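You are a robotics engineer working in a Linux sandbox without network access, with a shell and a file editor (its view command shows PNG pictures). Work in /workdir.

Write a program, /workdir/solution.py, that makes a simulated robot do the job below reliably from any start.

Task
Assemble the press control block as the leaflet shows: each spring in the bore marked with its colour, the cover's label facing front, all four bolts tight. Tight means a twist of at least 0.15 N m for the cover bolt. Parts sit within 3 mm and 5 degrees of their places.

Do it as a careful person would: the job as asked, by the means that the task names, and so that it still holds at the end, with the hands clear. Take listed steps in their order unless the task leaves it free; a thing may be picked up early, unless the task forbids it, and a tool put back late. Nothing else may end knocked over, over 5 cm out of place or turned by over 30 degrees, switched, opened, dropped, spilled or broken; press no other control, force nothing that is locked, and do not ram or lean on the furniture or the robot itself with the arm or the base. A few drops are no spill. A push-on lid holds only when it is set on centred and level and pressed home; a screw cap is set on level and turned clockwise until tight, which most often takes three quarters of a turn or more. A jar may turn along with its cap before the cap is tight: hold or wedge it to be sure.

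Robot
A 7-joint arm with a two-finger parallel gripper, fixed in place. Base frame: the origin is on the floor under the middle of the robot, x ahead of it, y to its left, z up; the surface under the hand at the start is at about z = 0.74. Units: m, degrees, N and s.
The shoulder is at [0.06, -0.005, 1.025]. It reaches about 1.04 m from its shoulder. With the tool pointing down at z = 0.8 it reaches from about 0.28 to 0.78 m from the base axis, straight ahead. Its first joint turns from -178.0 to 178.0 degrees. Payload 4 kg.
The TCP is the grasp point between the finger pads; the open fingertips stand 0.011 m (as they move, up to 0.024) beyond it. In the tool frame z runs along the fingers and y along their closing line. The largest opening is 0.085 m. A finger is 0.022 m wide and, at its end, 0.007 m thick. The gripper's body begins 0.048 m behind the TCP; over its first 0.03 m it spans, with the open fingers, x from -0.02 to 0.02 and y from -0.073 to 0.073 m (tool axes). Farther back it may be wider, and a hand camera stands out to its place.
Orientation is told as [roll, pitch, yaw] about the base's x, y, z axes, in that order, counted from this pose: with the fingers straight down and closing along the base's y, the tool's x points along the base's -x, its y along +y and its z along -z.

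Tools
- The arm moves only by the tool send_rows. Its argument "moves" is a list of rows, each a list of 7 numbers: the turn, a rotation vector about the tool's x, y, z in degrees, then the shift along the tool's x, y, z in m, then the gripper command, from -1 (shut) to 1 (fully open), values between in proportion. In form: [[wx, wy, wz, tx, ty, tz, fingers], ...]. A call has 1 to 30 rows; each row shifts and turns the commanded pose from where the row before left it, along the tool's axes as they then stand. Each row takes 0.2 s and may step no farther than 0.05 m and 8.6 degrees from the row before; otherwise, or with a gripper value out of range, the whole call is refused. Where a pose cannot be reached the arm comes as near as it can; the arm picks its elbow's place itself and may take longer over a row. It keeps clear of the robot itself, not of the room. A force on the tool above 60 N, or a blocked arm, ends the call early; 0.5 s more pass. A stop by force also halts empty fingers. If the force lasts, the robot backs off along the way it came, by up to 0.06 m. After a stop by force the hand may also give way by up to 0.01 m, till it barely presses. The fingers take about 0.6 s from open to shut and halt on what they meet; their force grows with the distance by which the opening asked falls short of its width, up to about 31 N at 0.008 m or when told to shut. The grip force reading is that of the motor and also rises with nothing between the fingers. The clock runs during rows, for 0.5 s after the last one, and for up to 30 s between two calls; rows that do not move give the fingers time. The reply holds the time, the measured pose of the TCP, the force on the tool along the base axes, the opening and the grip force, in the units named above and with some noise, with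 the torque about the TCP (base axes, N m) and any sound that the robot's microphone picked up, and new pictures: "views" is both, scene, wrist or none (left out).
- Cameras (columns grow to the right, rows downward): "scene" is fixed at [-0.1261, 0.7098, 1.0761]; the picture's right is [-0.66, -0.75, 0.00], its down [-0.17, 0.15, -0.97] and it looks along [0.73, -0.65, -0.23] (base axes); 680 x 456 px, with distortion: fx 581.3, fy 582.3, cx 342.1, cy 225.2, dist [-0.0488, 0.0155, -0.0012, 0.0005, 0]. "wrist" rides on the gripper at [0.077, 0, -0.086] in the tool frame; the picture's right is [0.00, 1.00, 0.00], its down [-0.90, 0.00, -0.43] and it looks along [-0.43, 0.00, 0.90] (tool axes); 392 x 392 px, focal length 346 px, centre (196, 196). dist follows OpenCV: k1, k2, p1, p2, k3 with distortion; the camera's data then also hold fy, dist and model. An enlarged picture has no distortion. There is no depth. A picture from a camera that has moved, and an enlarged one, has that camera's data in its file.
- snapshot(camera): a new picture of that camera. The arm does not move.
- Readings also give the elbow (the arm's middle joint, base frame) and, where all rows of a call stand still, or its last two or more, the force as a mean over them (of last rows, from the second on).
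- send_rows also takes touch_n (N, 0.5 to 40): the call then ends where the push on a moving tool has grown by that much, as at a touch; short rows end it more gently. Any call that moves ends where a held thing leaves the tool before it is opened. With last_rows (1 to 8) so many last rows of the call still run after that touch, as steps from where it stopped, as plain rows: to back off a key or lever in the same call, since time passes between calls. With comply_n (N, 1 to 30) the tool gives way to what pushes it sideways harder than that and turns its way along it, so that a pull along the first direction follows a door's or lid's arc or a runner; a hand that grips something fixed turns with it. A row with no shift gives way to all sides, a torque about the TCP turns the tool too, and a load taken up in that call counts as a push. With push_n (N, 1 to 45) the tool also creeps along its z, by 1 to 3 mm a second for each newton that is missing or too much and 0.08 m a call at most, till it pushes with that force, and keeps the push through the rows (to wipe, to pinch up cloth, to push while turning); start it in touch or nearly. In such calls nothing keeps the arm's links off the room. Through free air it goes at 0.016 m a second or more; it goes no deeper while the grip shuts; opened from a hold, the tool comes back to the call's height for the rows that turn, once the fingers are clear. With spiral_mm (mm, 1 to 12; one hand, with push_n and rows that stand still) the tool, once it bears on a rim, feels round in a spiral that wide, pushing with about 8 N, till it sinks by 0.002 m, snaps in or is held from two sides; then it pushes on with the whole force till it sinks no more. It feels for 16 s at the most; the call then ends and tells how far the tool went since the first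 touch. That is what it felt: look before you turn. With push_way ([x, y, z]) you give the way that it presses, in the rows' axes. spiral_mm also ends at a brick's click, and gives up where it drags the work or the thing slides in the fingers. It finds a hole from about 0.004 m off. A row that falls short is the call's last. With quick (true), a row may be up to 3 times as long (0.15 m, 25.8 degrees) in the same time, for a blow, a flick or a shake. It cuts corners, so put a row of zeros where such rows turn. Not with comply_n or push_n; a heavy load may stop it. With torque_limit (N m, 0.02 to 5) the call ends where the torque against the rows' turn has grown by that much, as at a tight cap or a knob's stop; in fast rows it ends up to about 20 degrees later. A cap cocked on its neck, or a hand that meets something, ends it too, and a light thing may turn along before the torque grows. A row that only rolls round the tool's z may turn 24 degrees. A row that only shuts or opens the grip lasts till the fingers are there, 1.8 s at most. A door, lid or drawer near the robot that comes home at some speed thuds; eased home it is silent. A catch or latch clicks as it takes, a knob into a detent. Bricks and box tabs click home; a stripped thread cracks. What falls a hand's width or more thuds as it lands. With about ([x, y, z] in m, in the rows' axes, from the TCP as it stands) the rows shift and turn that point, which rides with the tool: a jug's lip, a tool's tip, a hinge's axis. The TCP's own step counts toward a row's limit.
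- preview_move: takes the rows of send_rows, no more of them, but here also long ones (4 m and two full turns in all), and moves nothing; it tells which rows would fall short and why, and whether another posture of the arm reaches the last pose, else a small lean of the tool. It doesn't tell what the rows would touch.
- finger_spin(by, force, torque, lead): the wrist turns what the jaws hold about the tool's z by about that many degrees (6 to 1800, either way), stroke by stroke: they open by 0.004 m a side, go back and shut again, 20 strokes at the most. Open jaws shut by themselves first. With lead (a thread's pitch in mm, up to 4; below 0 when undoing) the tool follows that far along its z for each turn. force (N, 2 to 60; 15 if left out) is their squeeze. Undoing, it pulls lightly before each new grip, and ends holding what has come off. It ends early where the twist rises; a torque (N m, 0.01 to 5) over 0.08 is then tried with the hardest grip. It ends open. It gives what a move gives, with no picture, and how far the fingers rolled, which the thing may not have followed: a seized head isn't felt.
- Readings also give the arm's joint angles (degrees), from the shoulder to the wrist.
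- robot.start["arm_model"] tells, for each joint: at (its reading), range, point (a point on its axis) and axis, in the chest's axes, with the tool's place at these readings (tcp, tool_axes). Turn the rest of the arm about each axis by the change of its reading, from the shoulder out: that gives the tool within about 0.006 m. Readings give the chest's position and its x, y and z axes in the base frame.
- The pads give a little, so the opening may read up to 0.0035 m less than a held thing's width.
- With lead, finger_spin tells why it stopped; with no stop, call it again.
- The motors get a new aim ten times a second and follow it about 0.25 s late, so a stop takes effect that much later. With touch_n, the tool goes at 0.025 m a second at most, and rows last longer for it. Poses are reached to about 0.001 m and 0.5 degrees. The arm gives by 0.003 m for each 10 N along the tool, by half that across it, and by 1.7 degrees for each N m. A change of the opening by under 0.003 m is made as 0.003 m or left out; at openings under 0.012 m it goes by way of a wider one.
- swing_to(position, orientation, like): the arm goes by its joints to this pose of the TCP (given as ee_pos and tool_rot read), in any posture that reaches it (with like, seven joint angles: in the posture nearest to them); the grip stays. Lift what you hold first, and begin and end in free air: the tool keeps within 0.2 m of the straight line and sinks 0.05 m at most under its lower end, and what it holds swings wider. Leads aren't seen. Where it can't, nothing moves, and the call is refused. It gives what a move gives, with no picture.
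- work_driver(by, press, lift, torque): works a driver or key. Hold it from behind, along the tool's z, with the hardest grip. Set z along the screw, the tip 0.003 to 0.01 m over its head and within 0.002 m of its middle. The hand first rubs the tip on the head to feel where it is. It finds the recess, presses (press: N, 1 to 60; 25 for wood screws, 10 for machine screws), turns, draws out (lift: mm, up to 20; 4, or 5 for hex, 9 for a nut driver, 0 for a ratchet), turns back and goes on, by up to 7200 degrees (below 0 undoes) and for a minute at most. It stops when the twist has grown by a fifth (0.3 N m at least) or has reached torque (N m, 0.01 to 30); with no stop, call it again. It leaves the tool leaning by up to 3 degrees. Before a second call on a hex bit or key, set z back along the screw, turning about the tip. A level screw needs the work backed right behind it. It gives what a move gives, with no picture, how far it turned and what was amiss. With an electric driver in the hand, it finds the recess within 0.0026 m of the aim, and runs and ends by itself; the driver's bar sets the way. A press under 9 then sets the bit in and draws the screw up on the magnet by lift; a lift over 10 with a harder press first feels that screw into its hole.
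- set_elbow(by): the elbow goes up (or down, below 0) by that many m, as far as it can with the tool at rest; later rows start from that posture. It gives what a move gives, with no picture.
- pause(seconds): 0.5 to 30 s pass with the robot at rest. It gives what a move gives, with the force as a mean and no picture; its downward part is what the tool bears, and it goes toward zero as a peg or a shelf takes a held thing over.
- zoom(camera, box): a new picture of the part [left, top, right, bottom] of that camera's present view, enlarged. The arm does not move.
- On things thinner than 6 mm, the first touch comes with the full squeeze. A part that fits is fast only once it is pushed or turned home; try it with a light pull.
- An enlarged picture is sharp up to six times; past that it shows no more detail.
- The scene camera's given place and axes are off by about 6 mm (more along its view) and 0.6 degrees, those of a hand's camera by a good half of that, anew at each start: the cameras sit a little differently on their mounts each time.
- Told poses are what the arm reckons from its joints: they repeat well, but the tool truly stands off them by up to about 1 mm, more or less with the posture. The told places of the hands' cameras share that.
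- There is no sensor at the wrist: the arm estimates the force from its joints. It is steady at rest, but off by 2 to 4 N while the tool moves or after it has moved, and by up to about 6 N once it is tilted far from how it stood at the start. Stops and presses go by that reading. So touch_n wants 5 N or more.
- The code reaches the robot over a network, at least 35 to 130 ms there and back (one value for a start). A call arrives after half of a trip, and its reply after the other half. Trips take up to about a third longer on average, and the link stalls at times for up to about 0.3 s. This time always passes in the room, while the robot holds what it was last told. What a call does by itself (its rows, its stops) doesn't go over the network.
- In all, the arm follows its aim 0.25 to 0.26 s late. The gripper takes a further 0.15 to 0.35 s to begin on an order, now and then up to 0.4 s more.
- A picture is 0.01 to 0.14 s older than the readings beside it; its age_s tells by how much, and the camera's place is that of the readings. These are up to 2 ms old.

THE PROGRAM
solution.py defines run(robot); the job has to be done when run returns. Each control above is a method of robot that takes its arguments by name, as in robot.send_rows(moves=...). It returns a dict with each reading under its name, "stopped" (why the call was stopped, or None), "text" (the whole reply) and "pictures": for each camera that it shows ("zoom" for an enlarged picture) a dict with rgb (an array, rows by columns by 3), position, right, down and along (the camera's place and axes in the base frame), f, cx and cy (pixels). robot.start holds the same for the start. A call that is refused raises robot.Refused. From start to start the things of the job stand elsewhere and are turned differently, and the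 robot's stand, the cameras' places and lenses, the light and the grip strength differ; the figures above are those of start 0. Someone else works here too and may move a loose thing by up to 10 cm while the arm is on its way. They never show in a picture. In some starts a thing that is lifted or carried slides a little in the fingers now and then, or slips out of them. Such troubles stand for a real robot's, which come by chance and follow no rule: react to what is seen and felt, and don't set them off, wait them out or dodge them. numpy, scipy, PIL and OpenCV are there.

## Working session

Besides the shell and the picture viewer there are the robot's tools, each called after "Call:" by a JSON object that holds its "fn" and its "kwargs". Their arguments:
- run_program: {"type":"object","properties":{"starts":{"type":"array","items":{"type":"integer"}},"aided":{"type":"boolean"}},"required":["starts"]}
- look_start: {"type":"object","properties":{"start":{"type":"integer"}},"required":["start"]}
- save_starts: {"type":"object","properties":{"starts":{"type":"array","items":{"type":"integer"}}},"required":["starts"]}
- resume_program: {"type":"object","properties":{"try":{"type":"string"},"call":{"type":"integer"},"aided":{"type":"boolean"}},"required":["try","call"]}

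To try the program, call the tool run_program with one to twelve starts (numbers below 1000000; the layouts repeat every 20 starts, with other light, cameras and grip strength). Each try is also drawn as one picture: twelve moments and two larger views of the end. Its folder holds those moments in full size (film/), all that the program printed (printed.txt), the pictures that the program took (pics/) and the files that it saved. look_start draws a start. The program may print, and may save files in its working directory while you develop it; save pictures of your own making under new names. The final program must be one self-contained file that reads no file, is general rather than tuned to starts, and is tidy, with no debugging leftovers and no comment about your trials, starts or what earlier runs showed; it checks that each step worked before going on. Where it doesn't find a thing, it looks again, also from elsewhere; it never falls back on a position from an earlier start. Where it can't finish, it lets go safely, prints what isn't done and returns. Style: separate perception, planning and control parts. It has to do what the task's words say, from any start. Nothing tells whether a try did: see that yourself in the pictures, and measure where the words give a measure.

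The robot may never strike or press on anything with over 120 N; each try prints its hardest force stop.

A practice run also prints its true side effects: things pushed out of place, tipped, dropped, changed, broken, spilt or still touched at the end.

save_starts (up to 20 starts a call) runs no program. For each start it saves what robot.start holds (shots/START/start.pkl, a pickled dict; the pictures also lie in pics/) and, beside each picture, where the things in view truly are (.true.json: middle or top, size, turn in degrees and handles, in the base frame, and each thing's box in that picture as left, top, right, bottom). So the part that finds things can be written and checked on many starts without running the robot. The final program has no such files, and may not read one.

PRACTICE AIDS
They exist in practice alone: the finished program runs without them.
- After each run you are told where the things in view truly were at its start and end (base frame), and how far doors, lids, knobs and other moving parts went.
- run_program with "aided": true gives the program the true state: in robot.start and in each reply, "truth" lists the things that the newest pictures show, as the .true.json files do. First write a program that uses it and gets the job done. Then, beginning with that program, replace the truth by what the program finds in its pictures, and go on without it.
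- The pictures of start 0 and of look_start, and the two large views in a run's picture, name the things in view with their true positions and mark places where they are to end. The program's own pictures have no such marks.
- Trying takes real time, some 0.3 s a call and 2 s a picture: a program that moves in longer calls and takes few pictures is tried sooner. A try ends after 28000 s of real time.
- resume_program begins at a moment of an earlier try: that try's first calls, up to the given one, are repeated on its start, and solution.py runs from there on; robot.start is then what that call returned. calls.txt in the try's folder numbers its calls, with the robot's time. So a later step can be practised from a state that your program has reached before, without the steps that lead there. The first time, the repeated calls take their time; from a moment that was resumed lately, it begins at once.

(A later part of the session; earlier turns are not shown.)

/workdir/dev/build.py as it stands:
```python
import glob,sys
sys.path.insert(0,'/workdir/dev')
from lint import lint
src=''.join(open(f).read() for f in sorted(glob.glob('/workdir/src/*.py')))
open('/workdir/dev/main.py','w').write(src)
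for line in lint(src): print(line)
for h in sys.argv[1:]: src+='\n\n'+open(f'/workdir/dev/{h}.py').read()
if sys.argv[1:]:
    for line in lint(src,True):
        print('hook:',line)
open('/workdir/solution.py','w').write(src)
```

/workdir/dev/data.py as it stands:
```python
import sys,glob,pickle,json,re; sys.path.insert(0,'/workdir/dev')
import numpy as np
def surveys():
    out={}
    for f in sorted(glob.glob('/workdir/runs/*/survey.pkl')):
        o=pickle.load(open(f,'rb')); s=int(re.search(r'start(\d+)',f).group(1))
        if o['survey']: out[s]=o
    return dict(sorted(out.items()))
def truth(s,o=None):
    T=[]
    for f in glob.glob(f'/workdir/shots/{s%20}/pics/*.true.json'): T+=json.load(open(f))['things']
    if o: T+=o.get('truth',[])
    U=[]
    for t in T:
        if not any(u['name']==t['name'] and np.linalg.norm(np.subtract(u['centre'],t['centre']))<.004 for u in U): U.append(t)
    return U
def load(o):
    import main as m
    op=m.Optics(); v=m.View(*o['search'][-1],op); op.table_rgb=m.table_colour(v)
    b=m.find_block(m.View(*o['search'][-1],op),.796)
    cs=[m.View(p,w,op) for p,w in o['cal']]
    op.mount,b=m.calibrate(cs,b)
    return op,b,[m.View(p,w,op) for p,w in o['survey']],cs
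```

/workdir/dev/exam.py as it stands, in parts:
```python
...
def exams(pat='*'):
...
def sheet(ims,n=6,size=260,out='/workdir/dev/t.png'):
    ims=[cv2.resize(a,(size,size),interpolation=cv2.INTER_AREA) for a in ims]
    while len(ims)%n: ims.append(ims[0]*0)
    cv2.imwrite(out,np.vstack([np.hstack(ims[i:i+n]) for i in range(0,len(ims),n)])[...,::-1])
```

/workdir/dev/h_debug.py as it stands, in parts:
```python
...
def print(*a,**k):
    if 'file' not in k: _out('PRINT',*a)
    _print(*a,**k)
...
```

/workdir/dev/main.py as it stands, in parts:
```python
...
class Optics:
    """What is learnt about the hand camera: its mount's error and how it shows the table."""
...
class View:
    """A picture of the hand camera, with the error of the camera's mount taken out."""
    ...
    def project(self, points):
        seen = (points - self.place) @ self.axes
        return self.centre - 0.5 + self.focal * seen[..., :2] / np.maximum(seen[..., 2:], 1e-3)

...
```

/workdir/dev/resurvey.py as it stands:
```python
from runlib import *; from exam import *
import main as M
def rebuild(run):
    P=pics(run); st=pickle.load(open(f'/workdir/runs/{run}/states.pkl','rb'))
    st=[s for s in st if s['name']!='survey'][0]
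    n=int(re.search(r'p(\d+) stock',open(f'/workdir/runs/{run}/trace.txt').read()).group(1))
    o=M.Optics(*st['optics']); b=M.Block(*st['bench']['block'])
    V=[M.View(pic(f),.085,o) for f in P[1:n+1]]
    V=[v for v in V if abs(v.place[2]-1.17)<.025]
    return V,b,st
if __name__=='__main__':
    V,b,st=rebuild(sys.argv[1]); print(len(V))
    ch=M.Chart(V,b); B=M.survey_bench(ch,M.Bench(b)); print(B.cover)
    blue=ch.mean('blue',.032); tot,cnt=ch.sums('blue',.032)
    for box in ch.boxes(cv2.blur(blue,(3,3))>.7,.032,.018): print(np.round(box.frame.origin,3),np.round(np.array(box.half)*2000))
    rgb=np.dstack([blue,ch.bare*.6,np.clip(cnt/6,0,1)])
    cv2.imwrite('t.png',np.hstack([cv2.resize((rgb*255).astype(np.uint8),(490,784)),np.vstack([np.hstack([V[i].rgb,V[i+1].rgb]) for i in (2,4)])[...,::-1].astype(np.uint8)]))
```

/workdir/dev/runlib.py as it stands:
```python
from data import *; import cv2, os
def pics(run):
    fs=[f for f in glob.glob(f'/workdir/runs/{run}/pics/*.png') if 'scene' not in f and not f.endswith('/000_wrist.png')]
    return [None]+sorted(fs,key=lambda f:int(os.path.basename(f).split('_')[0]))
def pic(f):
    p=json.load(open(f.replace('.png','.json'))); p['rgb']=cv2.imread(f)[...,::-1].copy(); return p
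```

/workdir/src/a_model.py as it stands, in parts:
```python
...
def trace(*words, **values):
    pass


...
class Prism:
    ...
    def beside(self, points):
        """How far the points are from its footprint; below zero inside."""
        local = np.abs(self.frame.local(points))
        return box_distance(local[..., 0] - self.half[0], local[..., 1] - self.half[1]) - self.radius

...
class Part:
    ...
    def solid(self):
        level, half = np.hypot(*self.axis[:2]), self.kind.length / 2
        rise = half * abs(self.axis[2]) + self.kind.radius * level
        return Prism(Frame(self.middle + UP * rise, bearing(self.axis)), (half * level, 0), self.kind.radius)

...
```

Call:
{"fn": "run_program", "kwargs": {"starts": [21,22,23,24,25,26,27,28,30,33,35,39], "aided": true}}

```text
start 21: the program ran to its end; ended at 452 s after 378 calls; force stops 0; side effects: none; picture: runs/041_start21/film.png
truly, at the start (base frame, m): valve cage middle [0.397, 0.27, 0.767], turned 119.0 degrees; hollow poppet middle [0.44, 0.363, 0.767], turned 18.0 degrees; green poppet spring middle [0.659, 0.174, 0.759], turned -38.0 degrees; valve cage middle [0.469, 0.131, 0.767], turned 98.0 degrees; hollow poppet middle [0.493, 0.377, 0.767], turned -101.0 degrees; red poppet spring middle [0.605, 0.327, 0.766], turned -90.0 degrees; valve cage middle [0.537, 0.235, 0.767], turned -142.0 degrees; hollow poppet middle [0.84, 0.381, 0.767], turned -127.0 degrees; blue poppet spring middle [0.605, 0.281, 0.766], turned -90.0 degrees; dowel pin middle [0.458, -0.204, 0.755], turned 56.0 degrees; dowel pin middle [0.585, -0.078, 0.755], turned -1.0 degrees; brass orifice middle [0.558, -0.424, 0.752], turned 96.0 degrees; blue control cover middle [0.553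, -0.216, 0.756], turned -82.0 degrees; cover bolt middle [0.625, -0.26, 0.771], turned -90.0 degrees; cover bolt middle [0.625, -0.302, 0.771], turned -90.0 degrees; cover bolt middle [0.625, -0.344, 0.771], turned -90.0 degrees
truly, at the end (base frame, m): valve cage middle [0.708, 0.089, 0.756], turned 167.0 degrees; hollow poppet middle [0.44, 0.363, 0.767], turned 18.0 degrees; valve cage middle [0.47, 0.229, 0.767], turned 157.0 degrees; hollow poppet middle [0.493, 0.377, 0.767], turned -101.0 degrees; red poppet spring middle [0.605, 0.327, 0.766], turned -90.0 degrees; valve cage middle [0.58, 0.106, 0.779], turned -76.0 degrees; hollow poppet middle [0.84, 0.381, 0.767], turned -127.0 degrees; blue poppet spring middle [0.605, 0.281, 0.766], turned -90.0 degrees; dowel pin middle [0.458, -0.204, 0.755], turned 56.0 degrees; dowel pin middle [0.585, -0.078, 0.755], turned -1.0 degrees; brass orifice middle [0.558, -0.424, 0.752], turned 96.0 degrees; blue control cover middle [0.553, -0.216, 0.756], turned -82.0 degrees; cover bolt middle [0.625, -0.26, 0.771], turned -90.0 degrees; cover bolt middle [0.625, -0.302, 0.771], turned -90.0 degrees; cover bolt middle [0.625, -0.344, 0.771], turned -90.0 degrees; cover bolt middle [0.625, -0.386, 0.771], turned -90.0 degrees
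cage in the green bore: let go on purpose
cage in the green bore: the arm falls short of its pose
cage in the green bore: it does not sit in its place
cage in the green bore: it does not go into its hole
Not done: cage in the green bore, cage in the red bore, cage in the blue bore, poppet in the green bore, poppet in the red bore, poppet in the blue bore, green spring, red spring, blue spring, orifice, dowel 1, dowel 2, cover, bolt 1, bolt 2, bolt 3, bolt 4
sim 452 real 500 pics 96

start 22: the program ran to its end; ended at 486 s after 330 calls; force stops 0; side effects: none; picture: runs/041_start22/film.png
truly, at the start (base frame, m): valve cage middle [0.662, 0.38, 0.767], turned -160.0 degrees; hollow poppet middle [0.612, 0.465, 0.767], turned 168.0 degrees; green poppet spring middle [0.504, 0.05, 0.759], turned -29.0 degrees; valve cage middle [0.692, 0.162, 0.767], turned 121.0 degrees; hollow poppet middle [0.502, 0.215, 0.767], turned -71.0 degrees; red poppet spring middle [0.605, 0.227, 0.766], turned -90.0 degrees; valve cage middle [0.452, 0.123, 0.767], turned 153.0 degrees; hollow poppet middle [0.486, -0.058, 0.767], turned 174.0 degrees; blue poppet spring middle [0.605, 0.181, 0.766], turned -90.0 degrees; dowel pin middle [0.692, -0.344, 0.755], turned -160.0 degrees; dowel pin middle [0.708, -0.425, 0.755], turned -169.0 degrees; brass orifice middle [0.467, -0.138, 0.752], turned 141.0 degrees; blue control cover middle [0.457, -0.315, 0.756], turned -125.0 degrees; cover bolt middle [0.625, -0.36, 0.771], turned -90.0 degrees; cover bolt middle [0.625, -0.402, 0.771], turned -90.0 degrees; cover bolt middle [0.625, -0.444, 0.771], turned -90.0 degrees
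truly, at the end (base frame, m): valve cage middle [0.581, -0.106, 0.779], turned 72.0 degrees; hollow poppet middle [0.581, -0.05, 0.787], turned 37.0 degrees; green poppet spring middle [0.504, 0.05, 0.759], turned -29.0 degrees; valve cage middle [0.579, 0.007, 0.779], turned -165.0 degrees; hollow poppet middle [0.579, 0.007, 0.787], turned 169.0 degrees; red poppet spring middle [0.605, 0.227, 0.766], turned -90.0 degrees; valve cage middle [0.581, -0.05, 0.779], turned 49.0 degrees; hollow poppet middle [0.557, -0.013, 0.823], turned -101.0 degrees; blue poppet spring middle [0.605, 0.181, 0.766], turned -90.0 degrees; dowel pin middle [0.692, -0.344, 0.755], turned -160.0 degrees; dowel pin middle [0.708, -0.425, 0.755], turned -169.0 degrees; brass orifice middle [0.467, -0.138, 0.752], turned 141.0 degrees; blue control cover middle [0.457, -0.315, 0.756], turned -125.0 degrees; cover bolt middle [0.625, -0.36, 0.771], turned -90.0 degrees; cover bolt middle [0.625, -0.402, 0.771], turned -90.0 degrees; cover bolt middle [0.625, -0.444, 0.771], turned -90.0 degrees
poppet in the green bore: let go on purpose
poppet in the blue bore: no poppet is seen where the fingers have room
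poppet in the blue bore: no poppet is seen where the fingers have room
poppet in the blue bore: no poppet is seen where the fingers have room
poppet in the blue bore: no poppet is seen where the fingers have room
Not done: poppet in the blue bore, green spring, red spring, blue spring, orifice, dowel 1, dowel 2, cover, bolt 1, bolt 2, bolt 3, bolt 4
sim 486 real 488 pics 104

start 23: the program ran to its end; ended at 1528 s after 1087 calls; force stops 0; side effects: none; picture: runs/041_start23/film.png
truly, at the start (base frame, m): valve cage middle [0.402, 0.187, 0.767], turned -72.0 degrees; hollow poppet middle [0.733, 0.233, 0.767], turned -101.0 degrees; green poppet spring middle [0.605, 0.235, 0.766], turned -90.0 degrees; valve cage middle [0.769, 0.317, 0.767], turned 27.0 degrees; hollow poppet middle [0.786, 0.233, 0.767], turned -49.0 degrees; red poppet spring middle [0.605, 0.327, 0.766], turned -90.0 degrees; valve cage middle [0.686, 0.146, 0.767], turned 9.0 degrees; hollow poppet middle [0.494, 0.232, 0.767], turned 70.0 degrees; blue poppet spring middle [0.605, 0.281, 0.766], turned -90.0 degrees; dowel pin middle [0.504, 0.041, 0.755], turned 61.0 degrees; dowel pin middle [0.653, -0.074, 0.755], turned -93.0 degrees; brass orifice middle [0.679, -0.065, 0.752], turned 62.0 degrees; blue control cover middle [0.438, -0.072, 0.756], turned -81.0 degrees; cover bolt middle [0.625, -0.26, 0.771], turned -90.0 degrees; cover bolt middle [0.625, -0.302, 0.771], turned -90.0 degrees; cover bolt middle [0.625, -0.344, 0.771], turned -90.0 degrees
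truly, at the end (base frame, m): blue control cover middle [0.58, 0.05, 0.812], turned -90.0 degrees; cover bolt middle [0.562, 0.132, 0.814], turned 15.0 degrees; cover bolt middle [0.562, -0.032, 0.814], turned 67.0 degrees; cover bolt middle [0.598, 0.132, 0.814], turned 56.0 degrees; cover bolt middle [0.626, 0.072, 0.777], turned 75.0 degrees; steel press block middle [0.58, 0.05, 0.768], turned -90.0 degrees
cage in the green bore: the cage is not where it was
cage in the green bore: let go on purpose
cage in the red bore: let go on purpose
cage in the blue bore: let go on purpose
poppet in the green bore: let go on purpose
poppet in the red bore: let go on purpose
poppet in the blue bore: let go on purpose
red spring: let go on purpose
blue spring: let go on purpose
bolt 1: let go on purpose
bolt 4: no bolt is seen where the fingers have room
bolt 4: no bolt is seen where the fingers have room
bolt 4: no bolt is seen where the fingers have room
bolt 4: no bolt is seen where the fingers have room
Not done: bolt 4
sim 1528 real 1324 pics 306

start 24: the program ran to its end; ended at 647 s after 420 calls; force stops 0; side effects: none; picture: runs/041_start24/film.png
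truly, at the start (base frame, m): valve cage middle [0.576, 0.399, 0.767], turned 100.0 degrees; hollow poppet middle [0.718, 0.225, 0.767], turned 0.0 degrees; green poppet spring middle [0.655, 0.285, 0.766], turned -90.0 degrees; valve cage middle [0.763, 0.167, 0.767], turned -109.0 degrees; hollow poppet middle [0.434, 0.207, 0.767], turned 50.0 degrees; red poppet spring middle [0.655, 0.377, 0.766], turned -90.0 degrees; valve cage middle [0.805, 0.391, 0.767], turned -85.0 degrees; hollow poppet middle [0.746, 0.113, 0.767], turned -20.0 degrees; blue poppet spring middle [0.655, 0.331, 0.766], turned -90.0 degrees; dowel pin middle [0.485, -0.132, 0.755], turned 161.0 degrees; dowel pin middle [0.77, -0.204, 0.755], turned -71.0 degrees; brass orifice middle [0.708, 0.12, 0.752], turned 136.0 degrees; blue control cover middle [0.602, -0.117, 0.756], turned -103.0 degrees; cover bolt middle [0.675, -0.21, 0.771], turned -90.0 degrees; cover bolt middle [0.675, -0.252, 0.771], turned -90.0 degrees; cover bolt middle [0.675, -0.294, 0.771], turned -90.0 degrees
truly, at the end (base frame, m): valve cage middle [0.63, 0.156, 0.779], turned 154.0 degrees; hollow poppet middle [0.629, 0.1, 0.787], turned 70.0 degrees; green poppet spring middle [0.655, 0.285, 0.766], turned -90.0 degrees; valve cage middle [0.629, 0.1, 0.779], turned -49.0 degrees; hollow poppet middle [0.594, 0.141, 0.805], turned 35.0 degrees; red poppet spring middle [0.655, 0.377, 0.766], turned -90.0 degrees; valve cage middle [0.63, 0.044, 0.779], turned -21.0 degrees; hollow poppet middle [0.63, 0.157, 0.787], turned 67.0 degrees; blue poppet spring middle [0.655, 0.331, 0.766], turned -90.0 degrees; dowel pin middle [0.485, -0.132, 0.755], turned 161.0 degrees; dowel pin middle [0.77, -0.204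, 0.755], turned -71.0 degrees; brass orifice middle [0.708, 0.12, 0.752], turned 136.0 degrees; blue control cover middle [0.602, -0.117, 0.756], turned -103.0 degrees; cover bolt middle [0.675, -0.21, 0.771], turned -90.0 degrees; cover bolt middle [0.675, -0.252, 0.771], turned -90.0 degrees; cover bolt middle [0.675, -0.294, 0.771], turned -90.0 degrees
poppet in the red bore: let go on purpose
poppet in the blue bore: no poppet is seen where the fingers have room
poppet in the blue bore: no poppet is seen where the fingers have room
poppet in the blue bore: no poppet is seen where the fingers have room
poppet in the blue bore: no poppet is seen where the fingers have room
Not done: poppet in the blue bore, green spring, red spring, blue spring, orifice, dowel 1, dowel 2, cover, bolt 1, bolt 2, bolt 3, bolt 4
sim 647 real 603 pics 127

start 25: the program ran to its end; ended at 1349 s after 965 calls; force stops 0; side effects: none; picture: runs/041_start25/film.png
truly, at the start (base frame, m): valve cage middle [0.687, 0.406, 0.767], turned -149.0 degrees; hollow poppet middle [0.544, 0.595, 0.767], turned -139.0 degrees; green poppet spring middle [0.538, 0.254, 0.759], turned -110.0 degrees; valve cage middle [0.512, 0.523, 0.767], turned -61.0 degrees; hollow poppet middle [0.443, 0.126, 0.767], turned 120.0 degrees; red poppet spring middle [0.605, 0.377, 0.766], turned -90.0 degrees; valve cage middle [0.674, 0.284, 0.767], turned -93.0 degrees; hollow poppet middle [0.768, 0.463, 0.767], turned -158.0 degrees; blue poppet spring middle [0.605, 0.331, 0.766], turned -90.0 degrees; dowel pin middle [0.65, 0.002, 0.755], turned -107.0 degrees; dowel pin middle [0.613, -0.05, 0.755], turned -60.0 degrees; brass orifice middle [0.638, -0.377, 0.752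], turned 131.0 degrees; blue control cover middle [0.438, -0.046, 0.756], turned -123.0 degrees; cover bolt middle [0.625, -0.21, 0.771], turned -90.0 degrees; cover bolt middle [0.625, -0.252, 0.771], turned -90.0 degrees; cover bolt middle [0.625, -0.294, 0.771], turned -90.0 degrees
truly, at the end (base frame, m): valve cage middle [0.58, 0.044, 0.779], turned -97.0 degrees; hollow poppet middle [0.579, 0.156, 0.787], turned -112.0 degrees; green poppet spring middle [0.579, 0.156, 0.803], turned -109.0 degrees; valve cage middle [0.579, 0.156, 0.779], turned -69.0 degrees; hollow poppet middle [0.58, 0.044, 0.787], turned -32.0 degrees; red poppet spring middle [0.579, 0.1, 0.803], turned -40.0 degrees; valve cage middle [0.58, 0.1, 0.779], turned -68.0 degrees; hollow poppet middle [0.58, 0.1, 0.787], turned -67.0 degrees; dowel pin middle [0.611, 0.1, 0.811], turned -41.0 degrees; dowel pin middle [0.596, 0.128, 0.795], turned 100.0 degrees; brass orifice middle [0.596, 0.073, 0.796], turned -77.0 degrees; blue control cover middle [0.438, -0.046, 0.756], turned -123.0 degrees; cover bolt middle [0.625, -0.21, 0.771], turned -90.0 degrees; cover bolt middle [0.625, -0.252, 0.771], turned -90.0 degrees; cover bolt middle [0.625, -0.294, 0.771], turned -90.0 degrees; cover bolt middle [0.625, -0.336, 0.771], turned -90.0 degrees
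cage in the green bore: let go on purpose
cage in the green bore: it slipped out of the fingers
cage in the green bore: it slipped out of the fingers
poppet in the green bore: let go on purpose
poppet in the red bore: let go on purpose
poppet in the blue bore: let go on purpose
green spring: let go on purpose
orifice: let go on purpose
dowel 1: let go on purpose
dowel 2: no dowel is seen where the fingers have room
dowel 2: no dowel is seen where the fingers have room
dowel 2: no dowel is seen where the fingers have room
dowel 2: no dowel is seen where the fingers have room
Not done: dowel 2, cover, bolt 1, bolt 2, bolt 3, bolt 4
sim 1349 real 1207 pics 264

start 26: the program ran to its end; ended at 776 s after 539 calls; force stops 0; side effects: none; picture: runs/041_start26/film.png
truly, at the start (base frame, m): valve cage middle [0.407, 0.229, 0.767], turned 117.0 degrees; hollow poppet middle [0.499, 0.453, 0.767], turned 177.0 degrees; green poppet spring middle [0.67, 0.181, 0.759], turned -107.0 degrees; valve cage middle [0.38, 0.425, 0.767], turned -97.0 degrees; hollow poppet middle [0.558, 0.258, 0.767], turned 51.0 degrees; red poppet spring middle [0.605, 0.327, 0.766], turned -90.0 degrees; valve cage middle [0.683, 0.286, 0.767], turned -138.0 degrees; hollow poppet middle [0.654, 0.517, 0.767], turned 85.0 degrees; blue poppet spring middle [0.605, 0.281, 0.766], turned -90.0 degrees; dowel pin middle [0.721, -0.32, 0.755], turned -54.0 degrees; dowel pin middle [0.67, 0.149, 0.755], turned 125.0 degrees; brass orifice middle [0.682, -0.037, 0.752], turned 113.0 degrees; blue control cover middle [0.516, -0.163, 0.756], turned 95.0 degrees; cover bolt middle [0.625, -0.26, 0.771], turned -90.0 degrees; cover bolt middle [0.625, -0.302, 0.771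], turned -90.0 degrees; cover bolt middle [0.625, -0.344, 0.771], turned -90.0 degrees
truly, at the end (base frame, m): valve cage middle [0.58, 0.106, 0.779], turned 172.0 degrees; hollow poppet middle [0.58, 0.05, 0.787], turned -144.0 degrees; green poppet spring middle [0.56, 0.105, 0.812], turned -122.0 degrees; valve cage middle [0.58, 0.05, 0.779], turned -29.0 degrees; hollow poppet middle [0.58, 0.107, 0.787], turned 114.0 degrees; red poppet spring middle [0.605, 0.327, 0.766], turned -90.0 degrees; valve cage middle [0.58, -0.006, 0.779], turned -80.0 degrees; hollow poppet middle [0.58, -0.005, 0.787], turned 66.0 degrees; blue poppet spring middle [0.605, 0.281, 0.766], turned -90.0 degrees; dowel pin middle [0.721, -0.32, 0.755], turned -54.0 degrees; dowel pin middle [0.494, 0.226, 0.755], turned 113.0 degrees; brass orifice middle [0.682, -0.037, 0.752], turned 113.0 degrees; blue control cover middle [0.516, -0.163, 0.756], turned 95.0 degrees; cover bolt middle [0.625, -0.26, 0.771], turned -90.0 degrees; cover bolt middle [0.625, -0.302, 0.771], turned -90.0 degrees; cover bolt middle [0.625, -0.344, 0.771], turned -90.0 degrees
cage in the red bore: let go on purpose
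poppet in the blue bore: let go on purpose
green spring: let go on purpose
green spring: no green spring is seen where the fingers have room
green spring: no green spring is seen where the fingers have room
green spring: no green spring is seen where the fingers have room
Not done: green spring, red spring, blue spring, orifice, dowel 1, dowel 2, cover, bolt 1, bolt 2, bolt 3, bolt 4
sim 776 real 715 pics 153

start 27: the program ran to its end; ended at 462 s after 400 calls; force stops 1, the hardest at 60 N; side effects: none; picture: runs/041_start27/film.png
truly, at the start (base frame, m): valve cage middle [0.451, 0.154, 0.767], turned 176.0 degrees; hollow poppet middle [0.445, 0.226, 0.767], turned -38.0 degrees; green poppet spring middle [0.605, 0.285, 0.766], turned -90.0 degrees; valve cage middle [0.685, 0.273, 0.767], turned 15.0 degrees; hollow poppet middle [0.692, 0.215, 0.767], turned 8.0 degrees; red poppet spring middle [0.605, 0.377, 0.766], turned -90.0 degrees; valve cage middle [0.447, 0.297, 0.767], turned 36.0 degrees; hollow poppet middle [0.674, 0.115, 0.767], turned -88.0 degrees; blue poppet spring middle [0.605, 0.331, 0.766], turned -90.0 degrees; dowel pin middle [0.476, -0.084, 0.755], turned 34.0 degrees; dowel pin middle [0.452, -0.015, 0.755], turned 103.0 degrees; brass orifice middle [0.651, -0.083, 0.752], turned -115.0 degrees; blue control cover middle [0.561, -0.128, 0.756], turned -93.0 degrees; cover bolt middle [0.625, -0.21, 0.771], turned -90.0 degrees; cover bolt middle [0.625, -0.252, 0.771], turned -90.0 degrees; cover bolt middle [0.625, -0.294, 0.771], turned -90.0 degrees
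truly, at the end (base frame, m): valve cage middle [0.552, 0.136, 0.823], turned 175.0 degrees; hollow poppet middle [0.445, 0.226, 0.767], turned -38.0 degrees; valve cage middle [0.685, 0.273, 0.767], turned 15.0 degrees; hollow poppet middle [0.692, 0.215, 0.767], turned 8.0 degrees; red poppet spring middle [0.605, 0.377, 0.766], turned -90.0 degrees; valve cage middle [0.447, 0.297, 0.767], turned 36.0 degrees; hollow poppet middle [0.674, 0.115, 0.767], turned -88.0 degrees; blue poppet spring middle [0.605, 0.331, 0.766], turned -90.0 degrees; dowel pin middle [0.476, -0.084, 0.755], turned 34.0 degrees; dowel pin middle [0.452, -0.015, 0.755], turned 103.0 degrees; brass orifice middle [0.651, -0.083, 0.752], turned -115.0 degrees; blue control cover middle [0.561, -0.128, 0.756], turned -93.0 degrees; cover bolt middle [0.625, -0.21, 0.771], turned -90.0 degrees; cover bolt middle [0.625, -0.252, 0.771], turned -90.0 degrees; cover bolt middle [0.625, -0.294, 0.771], turned -90.0 degrees; cover bolt middle [0.625, -0.336, 0.771], turned -90.0 degrees
cage in the green bore: let go on purpose
cage in the green bore: stopped in row 2: the force on the tool passed its limit at 60 N (the readings are from after the stop); the commanded pose is now the measured one
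cage in the green bore: it does not go into its hole
cage in the green bore: it does not go into its hole
Not done: cage in the green bore, cage in the red bore, cage in the blue bore, poppet in the green bore, poppet in the red bore, poppet in the blue bore, green spring, red spring, blue spring, orifice, dowel 1, dowel 2, cover, bolt 1, bolt 2, bolt 3, bolt 4
sim 462 real 506 pics 107

start 28: the program ran to its end; ended at 307 s after 256 calls; force stops 0; side effects: none; picture: runs/041_start28/film.png
truly, at the start (base frame, m): valve cage middle [0.387, 0.285, 0.767], turned 139.0 degrees; hollow poppet middle [0.464, 0.42, 0.767], turned -42.0 degrees; valve cage middle [0.742, 0.383, 0.767], turned 144.0 degrees; hollow poppet middle [0.743, 0.452, 0.767], turned 40.0 degrees; red poppet spring middle [0.605, 0.427, 0.766], turned -90.0 degrees; valve cage middle [0.481, 0.24, 0.767], turned 133.0 degrees; hollow poppet middle [0.378, 0.419, 0.767], turned -22.0 degrees; blue poppet spring middle [0.605, 0.381, 0.766], turned -90.0 degrees; dowel pin middle [0.6, 0.009, 0.755], turned -46.0 degrees; dowel pin middle [0.474, -0.027, 0.755], turned 169.0 degrees; brass orifice middle [0.488, -0.082, 0.752], turned -172.0 degrees; blue control cover middle [0.559, -0.113, 0.756], turned -83.0 degrees; cover bolt middle [0.625, -0.16, 0.771], turned -90.0 degrees; cover bolt middle [0.625, -0.202, 0.771], turned -90.0 degrees; cover bolt middle [0.625, -0.244, 0.771], turned -90.0 degrees; cover bolt middle [0.625, -0.286, 0.771], turned -90.0 degrees
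truly, at the end (base frame, m): valve cage middle [0.594, 0.103, 0.811], turned -102.0 degrees; hollow poppet middle [0.464, 0.42, 0.767], turned -42.0 degrees; green poppet spring middle [0.605, 0.335, 0.766], turned -90.0 degrees; valve cage middle [0.581, 0.163, 0.811], turned -177.0 degrees; hollow poppet middle [0.743, 0.452, 0.767], turned 40.0 degrees; red poppet spring middle [0.605, 0.427, 0.766], turned -90.0 degrees; valve cage middle [0.58, 0.207, 0.779], turned -162.0 degrees; hollow poppet middle [0.378, 0.419, 0.767], turned -22.0 degrees; blue poppet spring middle [0.605, 0.381, 0.766], turned -90.0 degrees; dowel pin middle [0.6, 0.009, 0.755], turned -46.0 degrees; dowel pin middle [0.474, -0.027, 0.755], turned 169.0 degrees; brass orifice middle [0.488, -0.082, 0.752], turned -172.0 degrees; blue control cover middle [0.559, -0.113, 0.756], turned -83.0 degrees; cover bolt middle [0.625, -0.16, 0.771], turned -90.0 degrees; cover bolt middle [0.625, -0.202, 0.771], turned -90.0 degrees; cover bolt middle [0.625, -0.244, 0.771], turned -90.0 degrees
cage in the red bore: let go on purpose
cage in the red bore: it does not sit in its place
cage in the red bore: no cage is seen where the fingers have room
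cage in the red bore: no cage is seen where the fingers have room
Not done: cage in the red bore, cage in the blue bore, poppet in the green bore, poppet in the red bore, poppet in the blue bore, green spring, red spring, blue spring, orifice, dowel 1, dowel 2, cover, bolt 1, bolt 2, bolt 3, bolt 4
sim 307 real 339 pics 75

start 30: the program ran to its end; ended at 892 s after 630 calls; force stops 0; side effects: none; picture: runs/041_start30/film.png
truly, at the start (base frame, m): valve cage middle [0.498, 0.19, 0.767], turned -52.0 degrees; hollow poppet middle [0.568, 0.539, 0.767], turned -42.0 degrees; green poppet spring middle [0.684, 0.178, 0.759], turned -160.0 degrees; valve cage middle [0.444, 0.356, 0.767], turned 46.0 degrees; hollow poppet middle [0.48, 0.083, 0.767], turned 124.0 degrees; red poppet spring middle [0.605, 0.327, 0.766], turned -90.0 degrees; valve cage middle [0.705, 0.321, 0.767], turned 6.0 degrees; hollow poppet middle [0.388, 0.324, 0.767], turned 2.0 degrees; blue poppet spring middle [0.605, 0.281, 0.766], turned -90.0 degrees; dowel pin middle [0.47, -0.08, 0.755], turned 89.0 degrees; dowel pin middle [0.709, -0.163, 0.755], turned -70.0 degrees; brass orifice middle [0.493, 0.008, 0.752], turned -127.0 degrees; blue control cover middle [0.505, -0.213, 0.756], turned 61.0 degrees; cover bolt middle [0.625, -0.26, 0.771], turned -90.0 degrees; cover bolt middle [0.625, -0.302, 0.771], turned -90.0 degrees; cover bolt middle [0.625, -0.344, 0.771], turned -90.0 degrees
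truly, at the end (base frame, m): valve cage middle [0.58, -0.006, 0.779], turned 163.0 degrees; hollow poppet middle [0.58, -0.006, 0.787], turned 9.0 degrees; green poppet spring middle [0.58, 0.105, 0.803], turned -76.0 degrees; valve cage middle [0.58, 0.106, 0.779], turned 97.0 degrees; hollow poppet middle [0.58, 0.05, 0.787], turned -162.0 degrees; red poppet spring middle [0.58, 0.049, 0.803], turned -173.0 degrees; valve cage middle [0.58, 0.05, 0.779], turned 67.0 degrees; hollow poppet middle [0.58, 0.106, 0.787], turned 51.0 degrees; blue poppet spring middle [0.58, -0.006, 0.803], turned 53.0 degrees; dowel pin middle [0.47, -0.08, 0.755], turned 89.0 degrees; dowel pin middle [0.709, -0.163, 0.755], turned -70.0 degrees; brass orifice middle [0.586, 0.021, 0.808], turned -65.0 degrees; blue control cover middle [0.505, -0.213, 0.756], turned 61.0 degrees; cover bolt middle [0.625, -0.26, 0.771], turned -90.0 degrees; cover bolt middle [0.625, -0.302, 0.771], turned -90.0 degrees; cover bolt middle [0.625, -0.344, 0.771], turned -90.0 degrees
cage in the red bore: let go on purpose
cage in the blue bore: no cage is seen where the fingers have room
red spring: let go on purpose
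blue spring: let go on purpose
orifice: let go on purpose
orifice: no orifice is seen where the fingers have room
orifice: no orifice is seen where the fingers have room
orifice: no orifice is seen where the fingers have room
Not done: orifice, dowel 1, dowel 2, cover, bolt 1, bolt 2, bolt 3, bolt 4
sim 892 real 800 pics 182

start 33: the program ran to its end; ended at 280 s after 231 calls; force stops 0; side effects: none; picture: runs/041_start33/film.png
truly, at the start (base frame, m): valve cage middle [0.509, 0.221, 0.767], turned 16.0 degrees; hollow poppet middle [0.656, 0.165, 0.767], turned 132.0 degrees; green poppet spring middle [0.605, 0.135, 0.766], turned -90.0 degrees; valve cage middle [0.666, -0.035, 0.767], turned 150.0 degrees; hollow poppet middle [0.666, 0.114, 0.767], turned -109.0 degrees; red poppet spring middle [0.605, 0.227, 0.766], turned -90.0 degrees; valve cage middle [0.678, 0.47, 0.767], turned -164.0 degrees; hollow poppet middle [0.352, 0.196, 0.767], turned 145.0 degrees; blue poppet spring middle [0.605, 0.181, 0.766], turned -90.0 degrees; dowel pin middle [0.503, -0.069, 0.755], turned 13.0 degrees; dowel pin middle [0.688, -0.096, 0.755], turned 177.0 degrees; brass orifice middle [0.667, -0.317, 0.752], turned 99.0 degrees; blue control cover middle [0.443, -0.31, 0.756], turned -153.0 degrees; cover bolt middle [0.625, -0.36, 0.771], turned -90.0 degrees; cover bolt middle [0.625, -0.402, 0.771], turned -90.0 degrees; cover bolt middle [0.625, -0.444, 0.771], turned -90.0 degrees
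truly, at the end (base frame, m): valve cage middle [0.571, 0.037, 0.823], turned 64.0 degrees; hollow poppet middle [0.656, 0.165, 0.767], turned 132.0 degrees; green poppet spring middle [0.605, 0.135, 0.766], turned -90.0 degrees; valve cage middle [0.58, 0.006, 0.779], turned 65.0 degrees; hollow poppet middle [0.666, 0.114, 0.767], turned -109.0 degrees; red poppet spring middle [0.605, 0.227, 0.766], turned -90.0 degrees; valve cage middle [0.58, -0.05, 0.779], turned 78.0 degrees; hollow poppet middle [0.352, 0.196, 0.767], turned 145.0 degrees; blue poppet spring middle [0.605, 0.181, 0.766], turned -90.0 degrees; dowel pin middle [0.503, -0.069, 0.755], turned 13.0 degrees; dowel pin middle [0.688, -0.096, 0.755], turned 177.0 degrees; brass orifice middle [0.667, -0.317, 0.752], turned 99.0 degrees; blue control cover middle [0.443, -0.31, 0.756], turned -153.0 degrees; cover bolt middle [0.625, -0.36, 0.771], turned -90.0 degrees; cover bolt middle [0.625, -0.402, 0.771], turned -90.0 degrees; cover bolt middle [0.625, -0.444, 0.771], turned -90.0 degrees
cage in the green bore: let go on purpose
cage in the blue bore: no cage is seen where the fingers have room
cage in the blue bore: no cage is seen where the fingers have room
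cage in the blue bore: no cage is seen where the fingers have room
cage in the blue bore: no cage is seen where the fingers have room
Not done: cage in the blue bore, poppet in the green bore, poppet in the red bore, poppet in the blue bore, green spring, red spring, blue spring, orifice, dowel 1, dowel 2, cover, bolt 1, bolt 2, bolt 3, bolt 4
sim 280 real 316 pics 81

start 35: the program ran to its end; ended at 1194 s after 805 calls; force stops 0; side effects: none; picture: runs/041_start35/film.png
truly, at the start (base frame, m): valve cage middle [0.673, 0.487, 0.767], turned -133.0 degrees; hollow poppet middle [0.345, 0.26, 0.767], turned 147.0 degrees; green poppet spring middle [0.549, 0.336, 0.759], turned -58.0 degrees; valve cage middle [0.463, 0.059, 0.767], turned -35.0 degrees; hollow poppet middle [0.424, 0.349, 0.767], turned 30.0 degrees; red poppet spring middle [0.605, 0.427, 0.766], turned -90.0 degrees; valve cage middle [0.463, 0.243, 0.767], turned -127.0 degrees; hollow poppet middle [0.687, 0.185, 0.767], turned 52.0 degrees; blue poppet spring middle [0.605, 0.381, 0.766], turned -90.0 degrees; dowel pin middle [0.718, -0.249, 0.755], turned 56.0 degrees; dowel pin middle [0.574, -0.37, 0.755], turned 5.0 degrees; brass orifice middle [0.674, -0.003, 0.752], turned -152.0 degrees; blue control cover middle [0.419, -0.076, 0.756], turned -99.0 degrees; cover bolt middle [0.625, -0.16, 0.771], turned -90.0 degrees; cover bolt middle [0.625, -0.202, 0.771], turned -90.0 degrees; cover bolt middle [0.625, -0.244, 0.771], turned -90.0 degrees
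truly, at the end (base frame, m): blue control cover middle [0.58, 0.151, 0.812], turned -90.0 degrees; cover bolt middle [0.562, 0.232, 0.814], turned 8.0 degrees; cover bolt middle [0.598, 0.068, 0.814], turned 79.0 degrees; cover bolt middle [0.562, 0.068, 0.814], turned -27.0 degrees; cover bolt middle [0.598, 0.232, 0.814], turned 48.0 degrees; steel press block middle [0.58, 0.15, 0.768], turned -90.0 degrees; red hex key middle [0.535, -0.26, 0.785], turned -90.0 degrees; press control leaflet middle [0.898, 0.261, 0.873], turned -106.0 degrees
poppet in the green bore: let go on purpose
dowel 1: let go on purpose
bolt 3: let go on purpose
bolt 4: let go on purpose
The block is assembled.
sim 1194 real 1037 pics 170

start 39: the program ran to its end; ended at 444 s after 381 calls; force stops 0; side effects: none; picture: runs/041_start39/film.png
truly, at the start (base frame, m): valve cage middle [0.271, 0.507, 0.767], turned -36.0 degrees; hollow poppet middle [0.159, 0.54, 0.767], turned 130.0 degrees; green poppet spring middle [0.398, 0.579, 0.759], turned 37.0 degrees; valve cage middle [0.181, 0.651, 0.767], turned 171.0 degrees; hollow poppet middle [0.253, 0.387, 0.767], turned -72.0 degrees; red poppet spring middle [0.267, 0.659, 0.766], turned -45.0 degrees; valve cage middle [0.155, 0.447, 0.767], turned -126.0 degrees; hollow poppet middle [0.315, 0.757, 0.767], turned 134.0 degrees; blue poppet spring middle [0.3, 0.626, 0.766], turned -45.0 degrees; dowel pin middle [0.728, 0.139, 0.755], turned -133.0 degrees; dowel pin middle [0.744, 0.311, 0.755], turned -14.0 degrees; brass orifice middle [0.566, 0.181, 0.752], turned 168.0 degrees; blue control cover middle [0.42, 0.259, 0.756], turned -16.0 degrees; cover bolt middle [0.697, 0.258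, 0.771], turned -45.0 degrees; cover bolt middle [0.726, 0.228, 0.771], turned -45.0 degrees; cover bolt middle [0.756, 0.199, 0.771], turned -45.0 degrees
truly, at the end (base frame, m): valve cage middle [0.391, 0.5, 0.811], turned 44.0 degrees; hollow poppet middle [0.159, 0.54, 0.767], turned 130.0 degrees; green poppet spring middle [0.398, 0.579, 0.759], turned 37.0 degrees; valve cage middle [0.436, 0.437, 0.811], turned -143.0 degrees; hollow poppet middle [0.253, 0.387, 0.767], turned -72.0 degrees; red poppet spring middle [0.267, 0.659, 0.766], turned -45.0 degrees; valve cage middle [0.152, 0.434, 0.767], turned -117.0 degrees; hollow poppet middle [0.315, 0.757, 0.767], turned 134.0 degrees; dowel pin middle [0.728, 0.139, 0.755], turned -133.0 degrees; dowel pin middle [0.744, 0.311, 0.755], turned -14.0 degrees; brass orifice middle [0.566, 0.181, 0.752], turned 168.0 degrees; blue control cover middle [0.42, 0.259, 0.756], turned -16.0 degrees; cover bolt middle [0.697, 0.258, 0.771], turned -45.0 degrees; cover bolt middle [0.726, 0.228, 0.771], turned -45.0 degrees; cover bolt middle [0.756, 0.199, 0.771], turned -45.0 degrees; cover bolt middle [0.786, 0.169, 0.771], turned -45.0 degrees
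cage in the green bore: let go on purpose
cage in the green bore: it does not go into its hole
cage in the green bore: it does not go into its hole
cage in the green bore: it does not sit in its place
Not done: cage in the green bore, cage in the red bore, cage in the blue bore, poppet in the green bore, poppet in the red bore, poppet in the blue bore, green spring, red spring, blue spring, orifice, dowel 1, dowel 2, cover, bolt 1, bolt 2, bolt 3, bolt 4
sim 444 real 486 pics 100
```

```bash
cd /workdir/dev; cat > dbg1.py <<'E'
from resurvey import *
ims=[]
for s in (22,23,24,25,26,27,28,30,33,39,21):
    run='041_start%d'%s; P=pics(run); tr=open(f'/workdir/runs/{run}/trace.txt').read()
    n=int(re.findall(r'p(\d+) block moved',tr)[-1]); st=pickle.load(open(f'/workdir/runs/{run}/states.pkl','rb'))[-1]
    v=M.View(pic(P[n]),.085,M.Optics(*st['optics'])); c=v.project(st['bench']['block'][0]).astype(int)
    a=np.pad(v.rgb,((120,120),(120,120),(0,0)))[c[1]+10:c[1]+230,c[0]+10:c[0]+230]; ims.append(a.astype(np.uint8))
sheet(ims,n=4,size=330)
E
python3 dbg1.py; python3 - <<'E'
import pickle
e=pickle.load(open('/workdir/runs/041_start24/exam.pkl','rb'))[-1]
print([t for t in e['truth'] if 'poppet' in t['name']][:2])
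E
```

```text
[{'name': 'hollow poppet', 'centre': [0.629, 0.1, 0.787], 'size': [0.018, 0.018, 0.054], 'yaw': 70.0, 'tilt': 0, 'foot_top_z': [0.76, 0.814]}, {'name': 'green poppet spring', 'centre': [0.655, 0.285, 0.766], 'size': [0.012, 0.012, 0.038], 'yaw': -90.0, 'tilt': 0, 'foot_top_z': [0.747, 0.785]}]
```

View /workdir/dev/t.png

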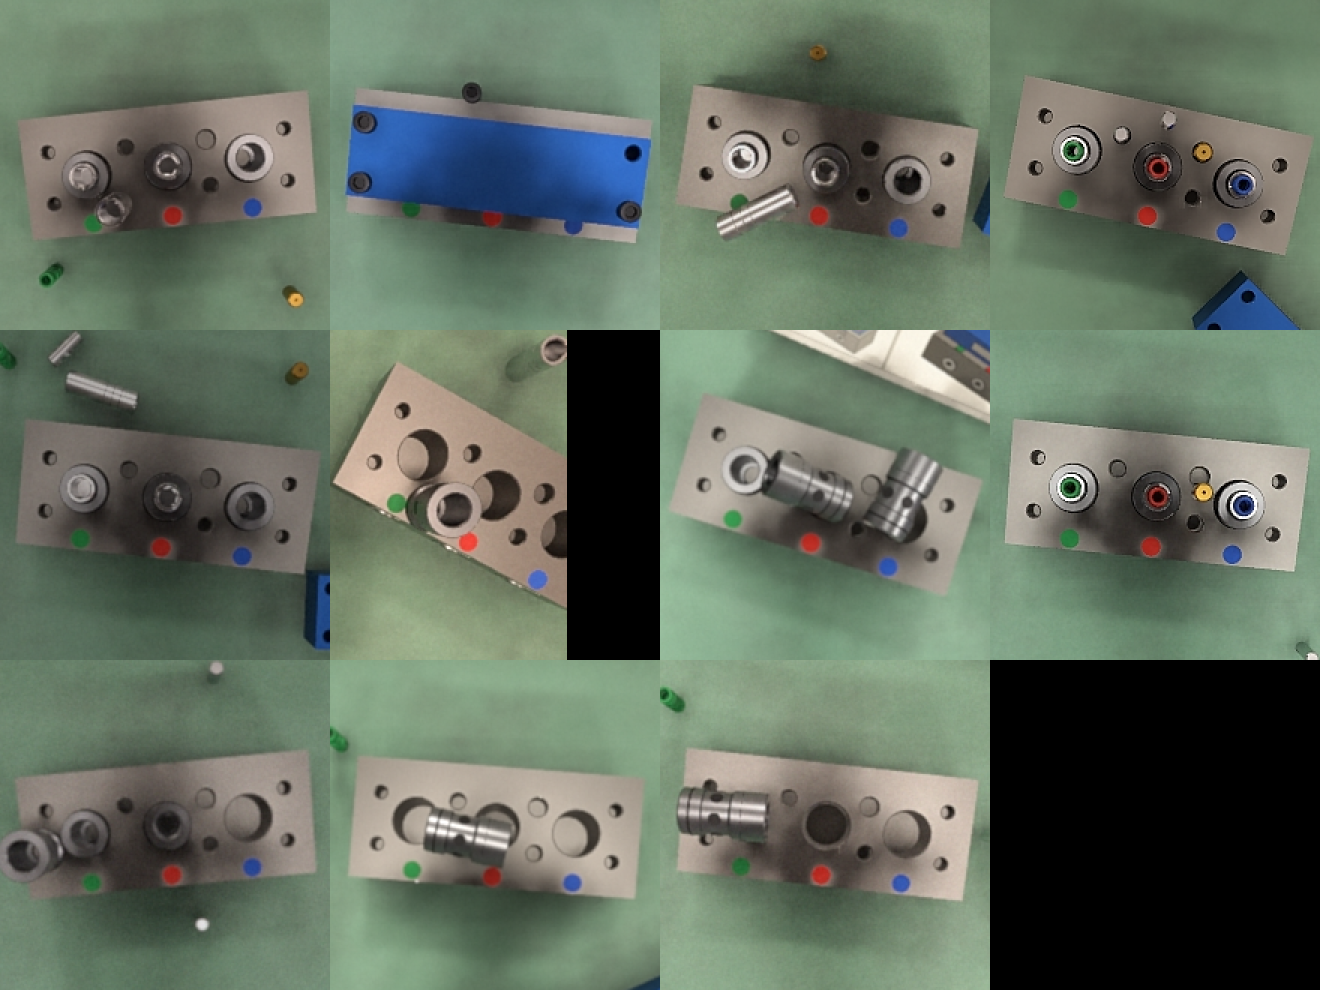

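```bash
cd /workdir; f(){ echo "== $1"; awk "/$2/{c++} c>=$3" runs/041_start$1/trace.txt | grep -v "body cost\|elbow" | head -$4 | cut -c1-190; }; f 21 INJECT 1 42; f 30 INJECT 4 14; f 26 INJECT 3 16; f 23 "INJECT" 9 16
```

```text
== 21
74 p22 INJECT [0.581 0.107 0.893] beside -41
75 p23 seated cage share=0.17 height=8.72 slope=1.95 
75 p23 SEAT cage top=[580.06, 106.19, 806.15] TRUE d=[-11.1, 22.8, 31.8] tilt=90 yaw=-156.0
75 p23 PRINT cage in the green bore: let go on purpose
82 p24 block moved=[0.14, 0.14, 0.0] yaw=0.11 
107 p36 stock 15 [] 
107 p36 lead cage best=0.28 at=[559.67, 152.86, 794.15] 
120 p39 standing cage level=740.15 share=-0.04 foot=0.0 look=1.0 
120 p39 standing cage level=740.15 share=-0.05 foot=1.0 look=1.0 
120 p39 standing cage level=796.15 share=-0.09 foot=0.0 look=1.0 
120 p39 standing cage level=796.15 share=-0.11 foot=1.0 look=1.0 
120 p39 free cage score=0.16 tilt=27.35 mid=[562.5, 138.76, 823.89] 
120 p39 flat cage score=0.05 level=740.15 
120 p39 flat cage score=0.14 level=796.15 
120 p39 fallen best=0.2 in_view=0.19 
120 p39 EXAM cage views=3.0 near=[559.67, 152.86, 794.15] TRUE [0.569, 0.129, 0.811] tilt=90 yaw=-156.0
126 p40 locate cage share=0.83 moved=[-1.15, 0.41, 0.0] painted=1.0 
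126 p40 plan cage in the green bore lean=0.0 roll=0.0 top=[468.5, 131.02, 794.15] 
133 p40 took width=30.7 short=0.0 
138 p41 HAND cage top=[579.55, 105.74, 885.55] heading=271.55 TRUE d=[0.8, 0.4, 0.5] tilt=0 yaw=172.0
138 p41 marks n=1.0 shift=[-0.17, 0.31, 0.0] 
142 p41 short goal=[0.58, 0.11, 0.88] h=271.55 l=0.0 at=[0.58, 0.11, 0.88] q=[9.2, 39.3, -3.5, 82.7, 1.8, 58.3, 78.7] 
142 p41 PRINT cage in the green bore: the arm falls short of its pose
151 p41 set down short=0.0 
158 p42 block moved=[0.14, -0.3, 0.0] yaw=-0.08 
183 p54 stock 14 [] 
183 p54 lead cage best=0.52 at=[492.24, 141.12, 755.65] 
183 p54 lead cage best=0.52 at=[466.72, 132.2, 755.65] 
196 p57 standing cage level=740.15 share=0.01 foot=0.0 look=1.0 
196 p57 standing cage level=740.15 share=-0.01 foot=1.0 look=1.0 
196 p57 free cage score=0.44 tilt=90.99 mid=[478.97, 139.11, 755.98] 
196 p57 flat cage score=0.43 level=740.15 
196 p57 fallen best=0.49 in_view=1.0 
196 p57 ribs a=[0.02, 0.02, 0.01] b=[0.46, 0.2, 0.43] 
196 p57 EXAM cage views=3.0 near=[492.24, 141.12, 755.65] mid=[478.93, 139.16, 755.65] tilt=90.0 az=17.26 TRUE [0.481, 0.136, 0.756] tilt=90 yaw=109.0
196 p57 righting lean=-20.0 roll=1.11 width=31.0 down=70.0 to=[466.87, 216.27, 769.81] 
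210 p57 took width=30.0 short=0.0 
225 p57 set down short=0.0 
244 p60 standing cage level=740.15 share=0.83 foot=0.0 look=1.0 
244 p60 standing cage level=740.15 share=0.28 foot=1.0 look=1.0 
244 p60 EXAM cage views=3.0 near=[468.51, 226.69, 767.15] mid=[468.84, 228.7, 767.15] tilt=0.0 az=0.0 TRUE [0.469, 0.229, 0.767] tilt=0 yaw=156.0
252 p63 standing cage level=740.15 share=-0.18 foot=0.0 look=0.0 
== 30
735 p133 INJECT [0.596 0.018 0.87 ] beside -25
737 p134 seated orifice share=0.18 height=-1.84 slope=2.04 
737 p134 SEAT orifice top=[594.99, 21.79, 807.72] TRUE d=[-9.0, -0.8, 12.3] tilt=0 yaw=-65.0
737 p134 PRINT orifice: let go on purpose
746 p135 block moved=[0.61, -0.11, 0.0] yaw=-0.03 
772 p147 stock 6 [] 
772 p147 lead orifice best=0.67 at=[586.1, 18.64, 819.72] 
786 p150 standing orifice level=739.72 share=0.05 foot=0.0 look=1.0 
786 p150 standing orifice level=795.72 share=0.99 foot=0.0 look=1.0 
786 p150 EXAM orifice views=3.0 near=[586.1, 18.64, 819.72] mid=[584.93, 19.92, 807.72] tilt=0.0 az=0.0 TRUE [0.586, 0.021, 0.808] tilt=0 yaw=-65.0
786 p150 PRINT orifice: no orifice is seen where the fingers have room
797 p151 block moved=[-0.14, 0.03, 0.0] yaw=-0.05 
823 p163 stock 6 [] 
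823 p163 lead orifice best=0.73 at=[585.94, 18.66, 819.72] 
== 26
563 p89 INJECT [0.58  0.107 0.881] beside -41
564 p90 seated green spring coil=0.13 above=0.0 
564 p90 SEAT green spring top=[581.01, 106.45, 821.79] TRUE d=[-21.0, -1.5, 9.2] tilt=128 yaw=-122.0
564 p90 PRINT green spring: let go on purpose
617 p108 stock 9 [] 
617 p108 lead green spring best=0.51 at=[555.99, 103.56, 801.79] 
630 p111 standing green spring level=739.79 share=0.17 foot=0.0 look=1.0 
630 p111 standing green spring level=795.79 share=0.27 foot=0.0 look=1.0 
630 p111 free green spring score=0.29 tilt=178.55 mid=[558.9, 105.54, 815.24] 
630 p111 flat green spring score=-0.05 level=739.79 
630 p111 flat green spring score=0.14 level=795.79 
630 p111 fallen best=0.29 in_view=0.58 
630 p111 EXAM green spring views=3.0 near=[555.99, 103.56, 801.79] TRUE [0.56, 0.105, 0.812] tilt=128 yaw=-122.0
630 p111 PRINT green spring: no green spring is seen where the fingers have room
689 p129 stock 9 [] 
689 p129 lead green spring best=0.51 at=[556.0, 105.06, 801.79] 
== 23
1238 p233 INJECT [0.626 0.071 0.923] beside 5
1238 p233 PRINT bolt 1: let go on purpose
1245 p234 cover share=0.99 moved=[3.84, -0.09, -0.83] yaw=-0.01 
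1245 p234 block moved=[-0.37, -0.85, 0.0] yaw=-0.36 
1271 p246 stock 3 [] 
1271 p246 lead bolt best=0.61 at=[627.65, 70.04, 792.51] 
1271 p246 lead bolt best=0.38 at=[623.87, -385.94, 765.01] 
1271 p246 lead bolt best=0.35 at=[611.42, 92.73, 880.51] 
1271 p246 lead bolt best=0.34 at=[612.38, 46.22, 880.51] 
1271 p246 lead bolt best=0.33 at=[546.8, -46.03, 880.51] 
1285 p249 standing bolt level=739.51 share=0.39 foot=0.0 look=1.0 
1285 p249 standing bolt level=739.51 share=0.3 foot=1.0 look=1.0 
1285 p249 standing bolt level=795.51 share=-0.01 foot=0.0 look=1.0 
1285 p249 standing bolt level=795.51 share=0.52 foot=1.0 look=1.0 
1285 p249 EXAM bolt views=3.0 near=[627.65, 70.04, 792.51] mid=[625.46, 71.81, 822.01] tilt=180.0 az=-180.0 TRUE [0.625, -0.26, 0.771] tilt=0 yaw=-90.0
1294 p250 locate bolt share=0.79 moved=[0.45, 1.08, 0.0] painted=1.0 
```

```bash
cd /workdir; python3 dev/build.py; cd dev; cat > dbg1.py <<'E'
from exam import *
sel=[]
for e in exams('041*'):
    T=e['T']
    if T and T['centre'][2]>.798 and e['B'].block.solid.beside(np.array(T['centre']))<.01: print(e['id'],e['kind'],T['centre'],T['tilt'],np.round(np.linalg.norm(e['near']-T['centre'])*1000)); sel.append(e)
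pickle.dump([e['id'] for e in sel],open('/tmp/sel.pkl','wb'))
E
python3 dbg1.py
```

```text
041_start21:0 cage [0.569, 0.129, 0.811] 90 31.0
041_start22:0 poppet [0.56, -0.011, 0.823] 0 39.0
041_start22:1 poppet [0.557, -0.013, 0.823] 0 39.0
041_start22:2 poppet [0.557, -0.013, 0.823] 0 39.0
041_start22:3 poppet [0.557, -0.013, 0.823] 0 39.0
041_start23:13 blue spring [0.574, -0.038, 0.815] 180 14.0
041_start24:0 poppet [0.594, 0.141, 0.805] 90 27.0
041_start24:1 poppet [0.594, 0.141, 0.805] 90 24.0
041_start24:2 poppet [0.594, 0.141, 0.805] 90 24.0
041_start24:3 poppet [0.594, 0.141, 0.805] 90 24.0
041_start24:4 poppet [0.594, 0.141, 0.805] 90 26.0
041_start24:5 poppet [0.594, 0.141, 0.805] 90 24.0
041_start24:6 poppet [0.594, 0.141, 0.805] 90 24.0
041_start26:7 green spring [0.56, 0.105, 0.812] 128 11.0
041_start26:8 green spring [0.56, 0.105, 0.812] 128 11.0
041_start26:9 green spring [0.56, 0.105, 0.812] 128 11.0
041_start30:0 cage [0.546, 0.123, 0.823] 0 42.0
041_start30:5 blue spring [0.606, 0.012, 0.802] 89 15.0
041_start30:7 orifice [0.586, 0.021, 0.808] 0 12.0
041_start30:8 orifice [0.586, 0.021, 0.808] 0 12.0
041_start30:9 orifice [0.586, 0.021, 0.808] 0 12.0
041_start39:0 cage [0.395, 0.499, 0.823] 1 43.0
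```

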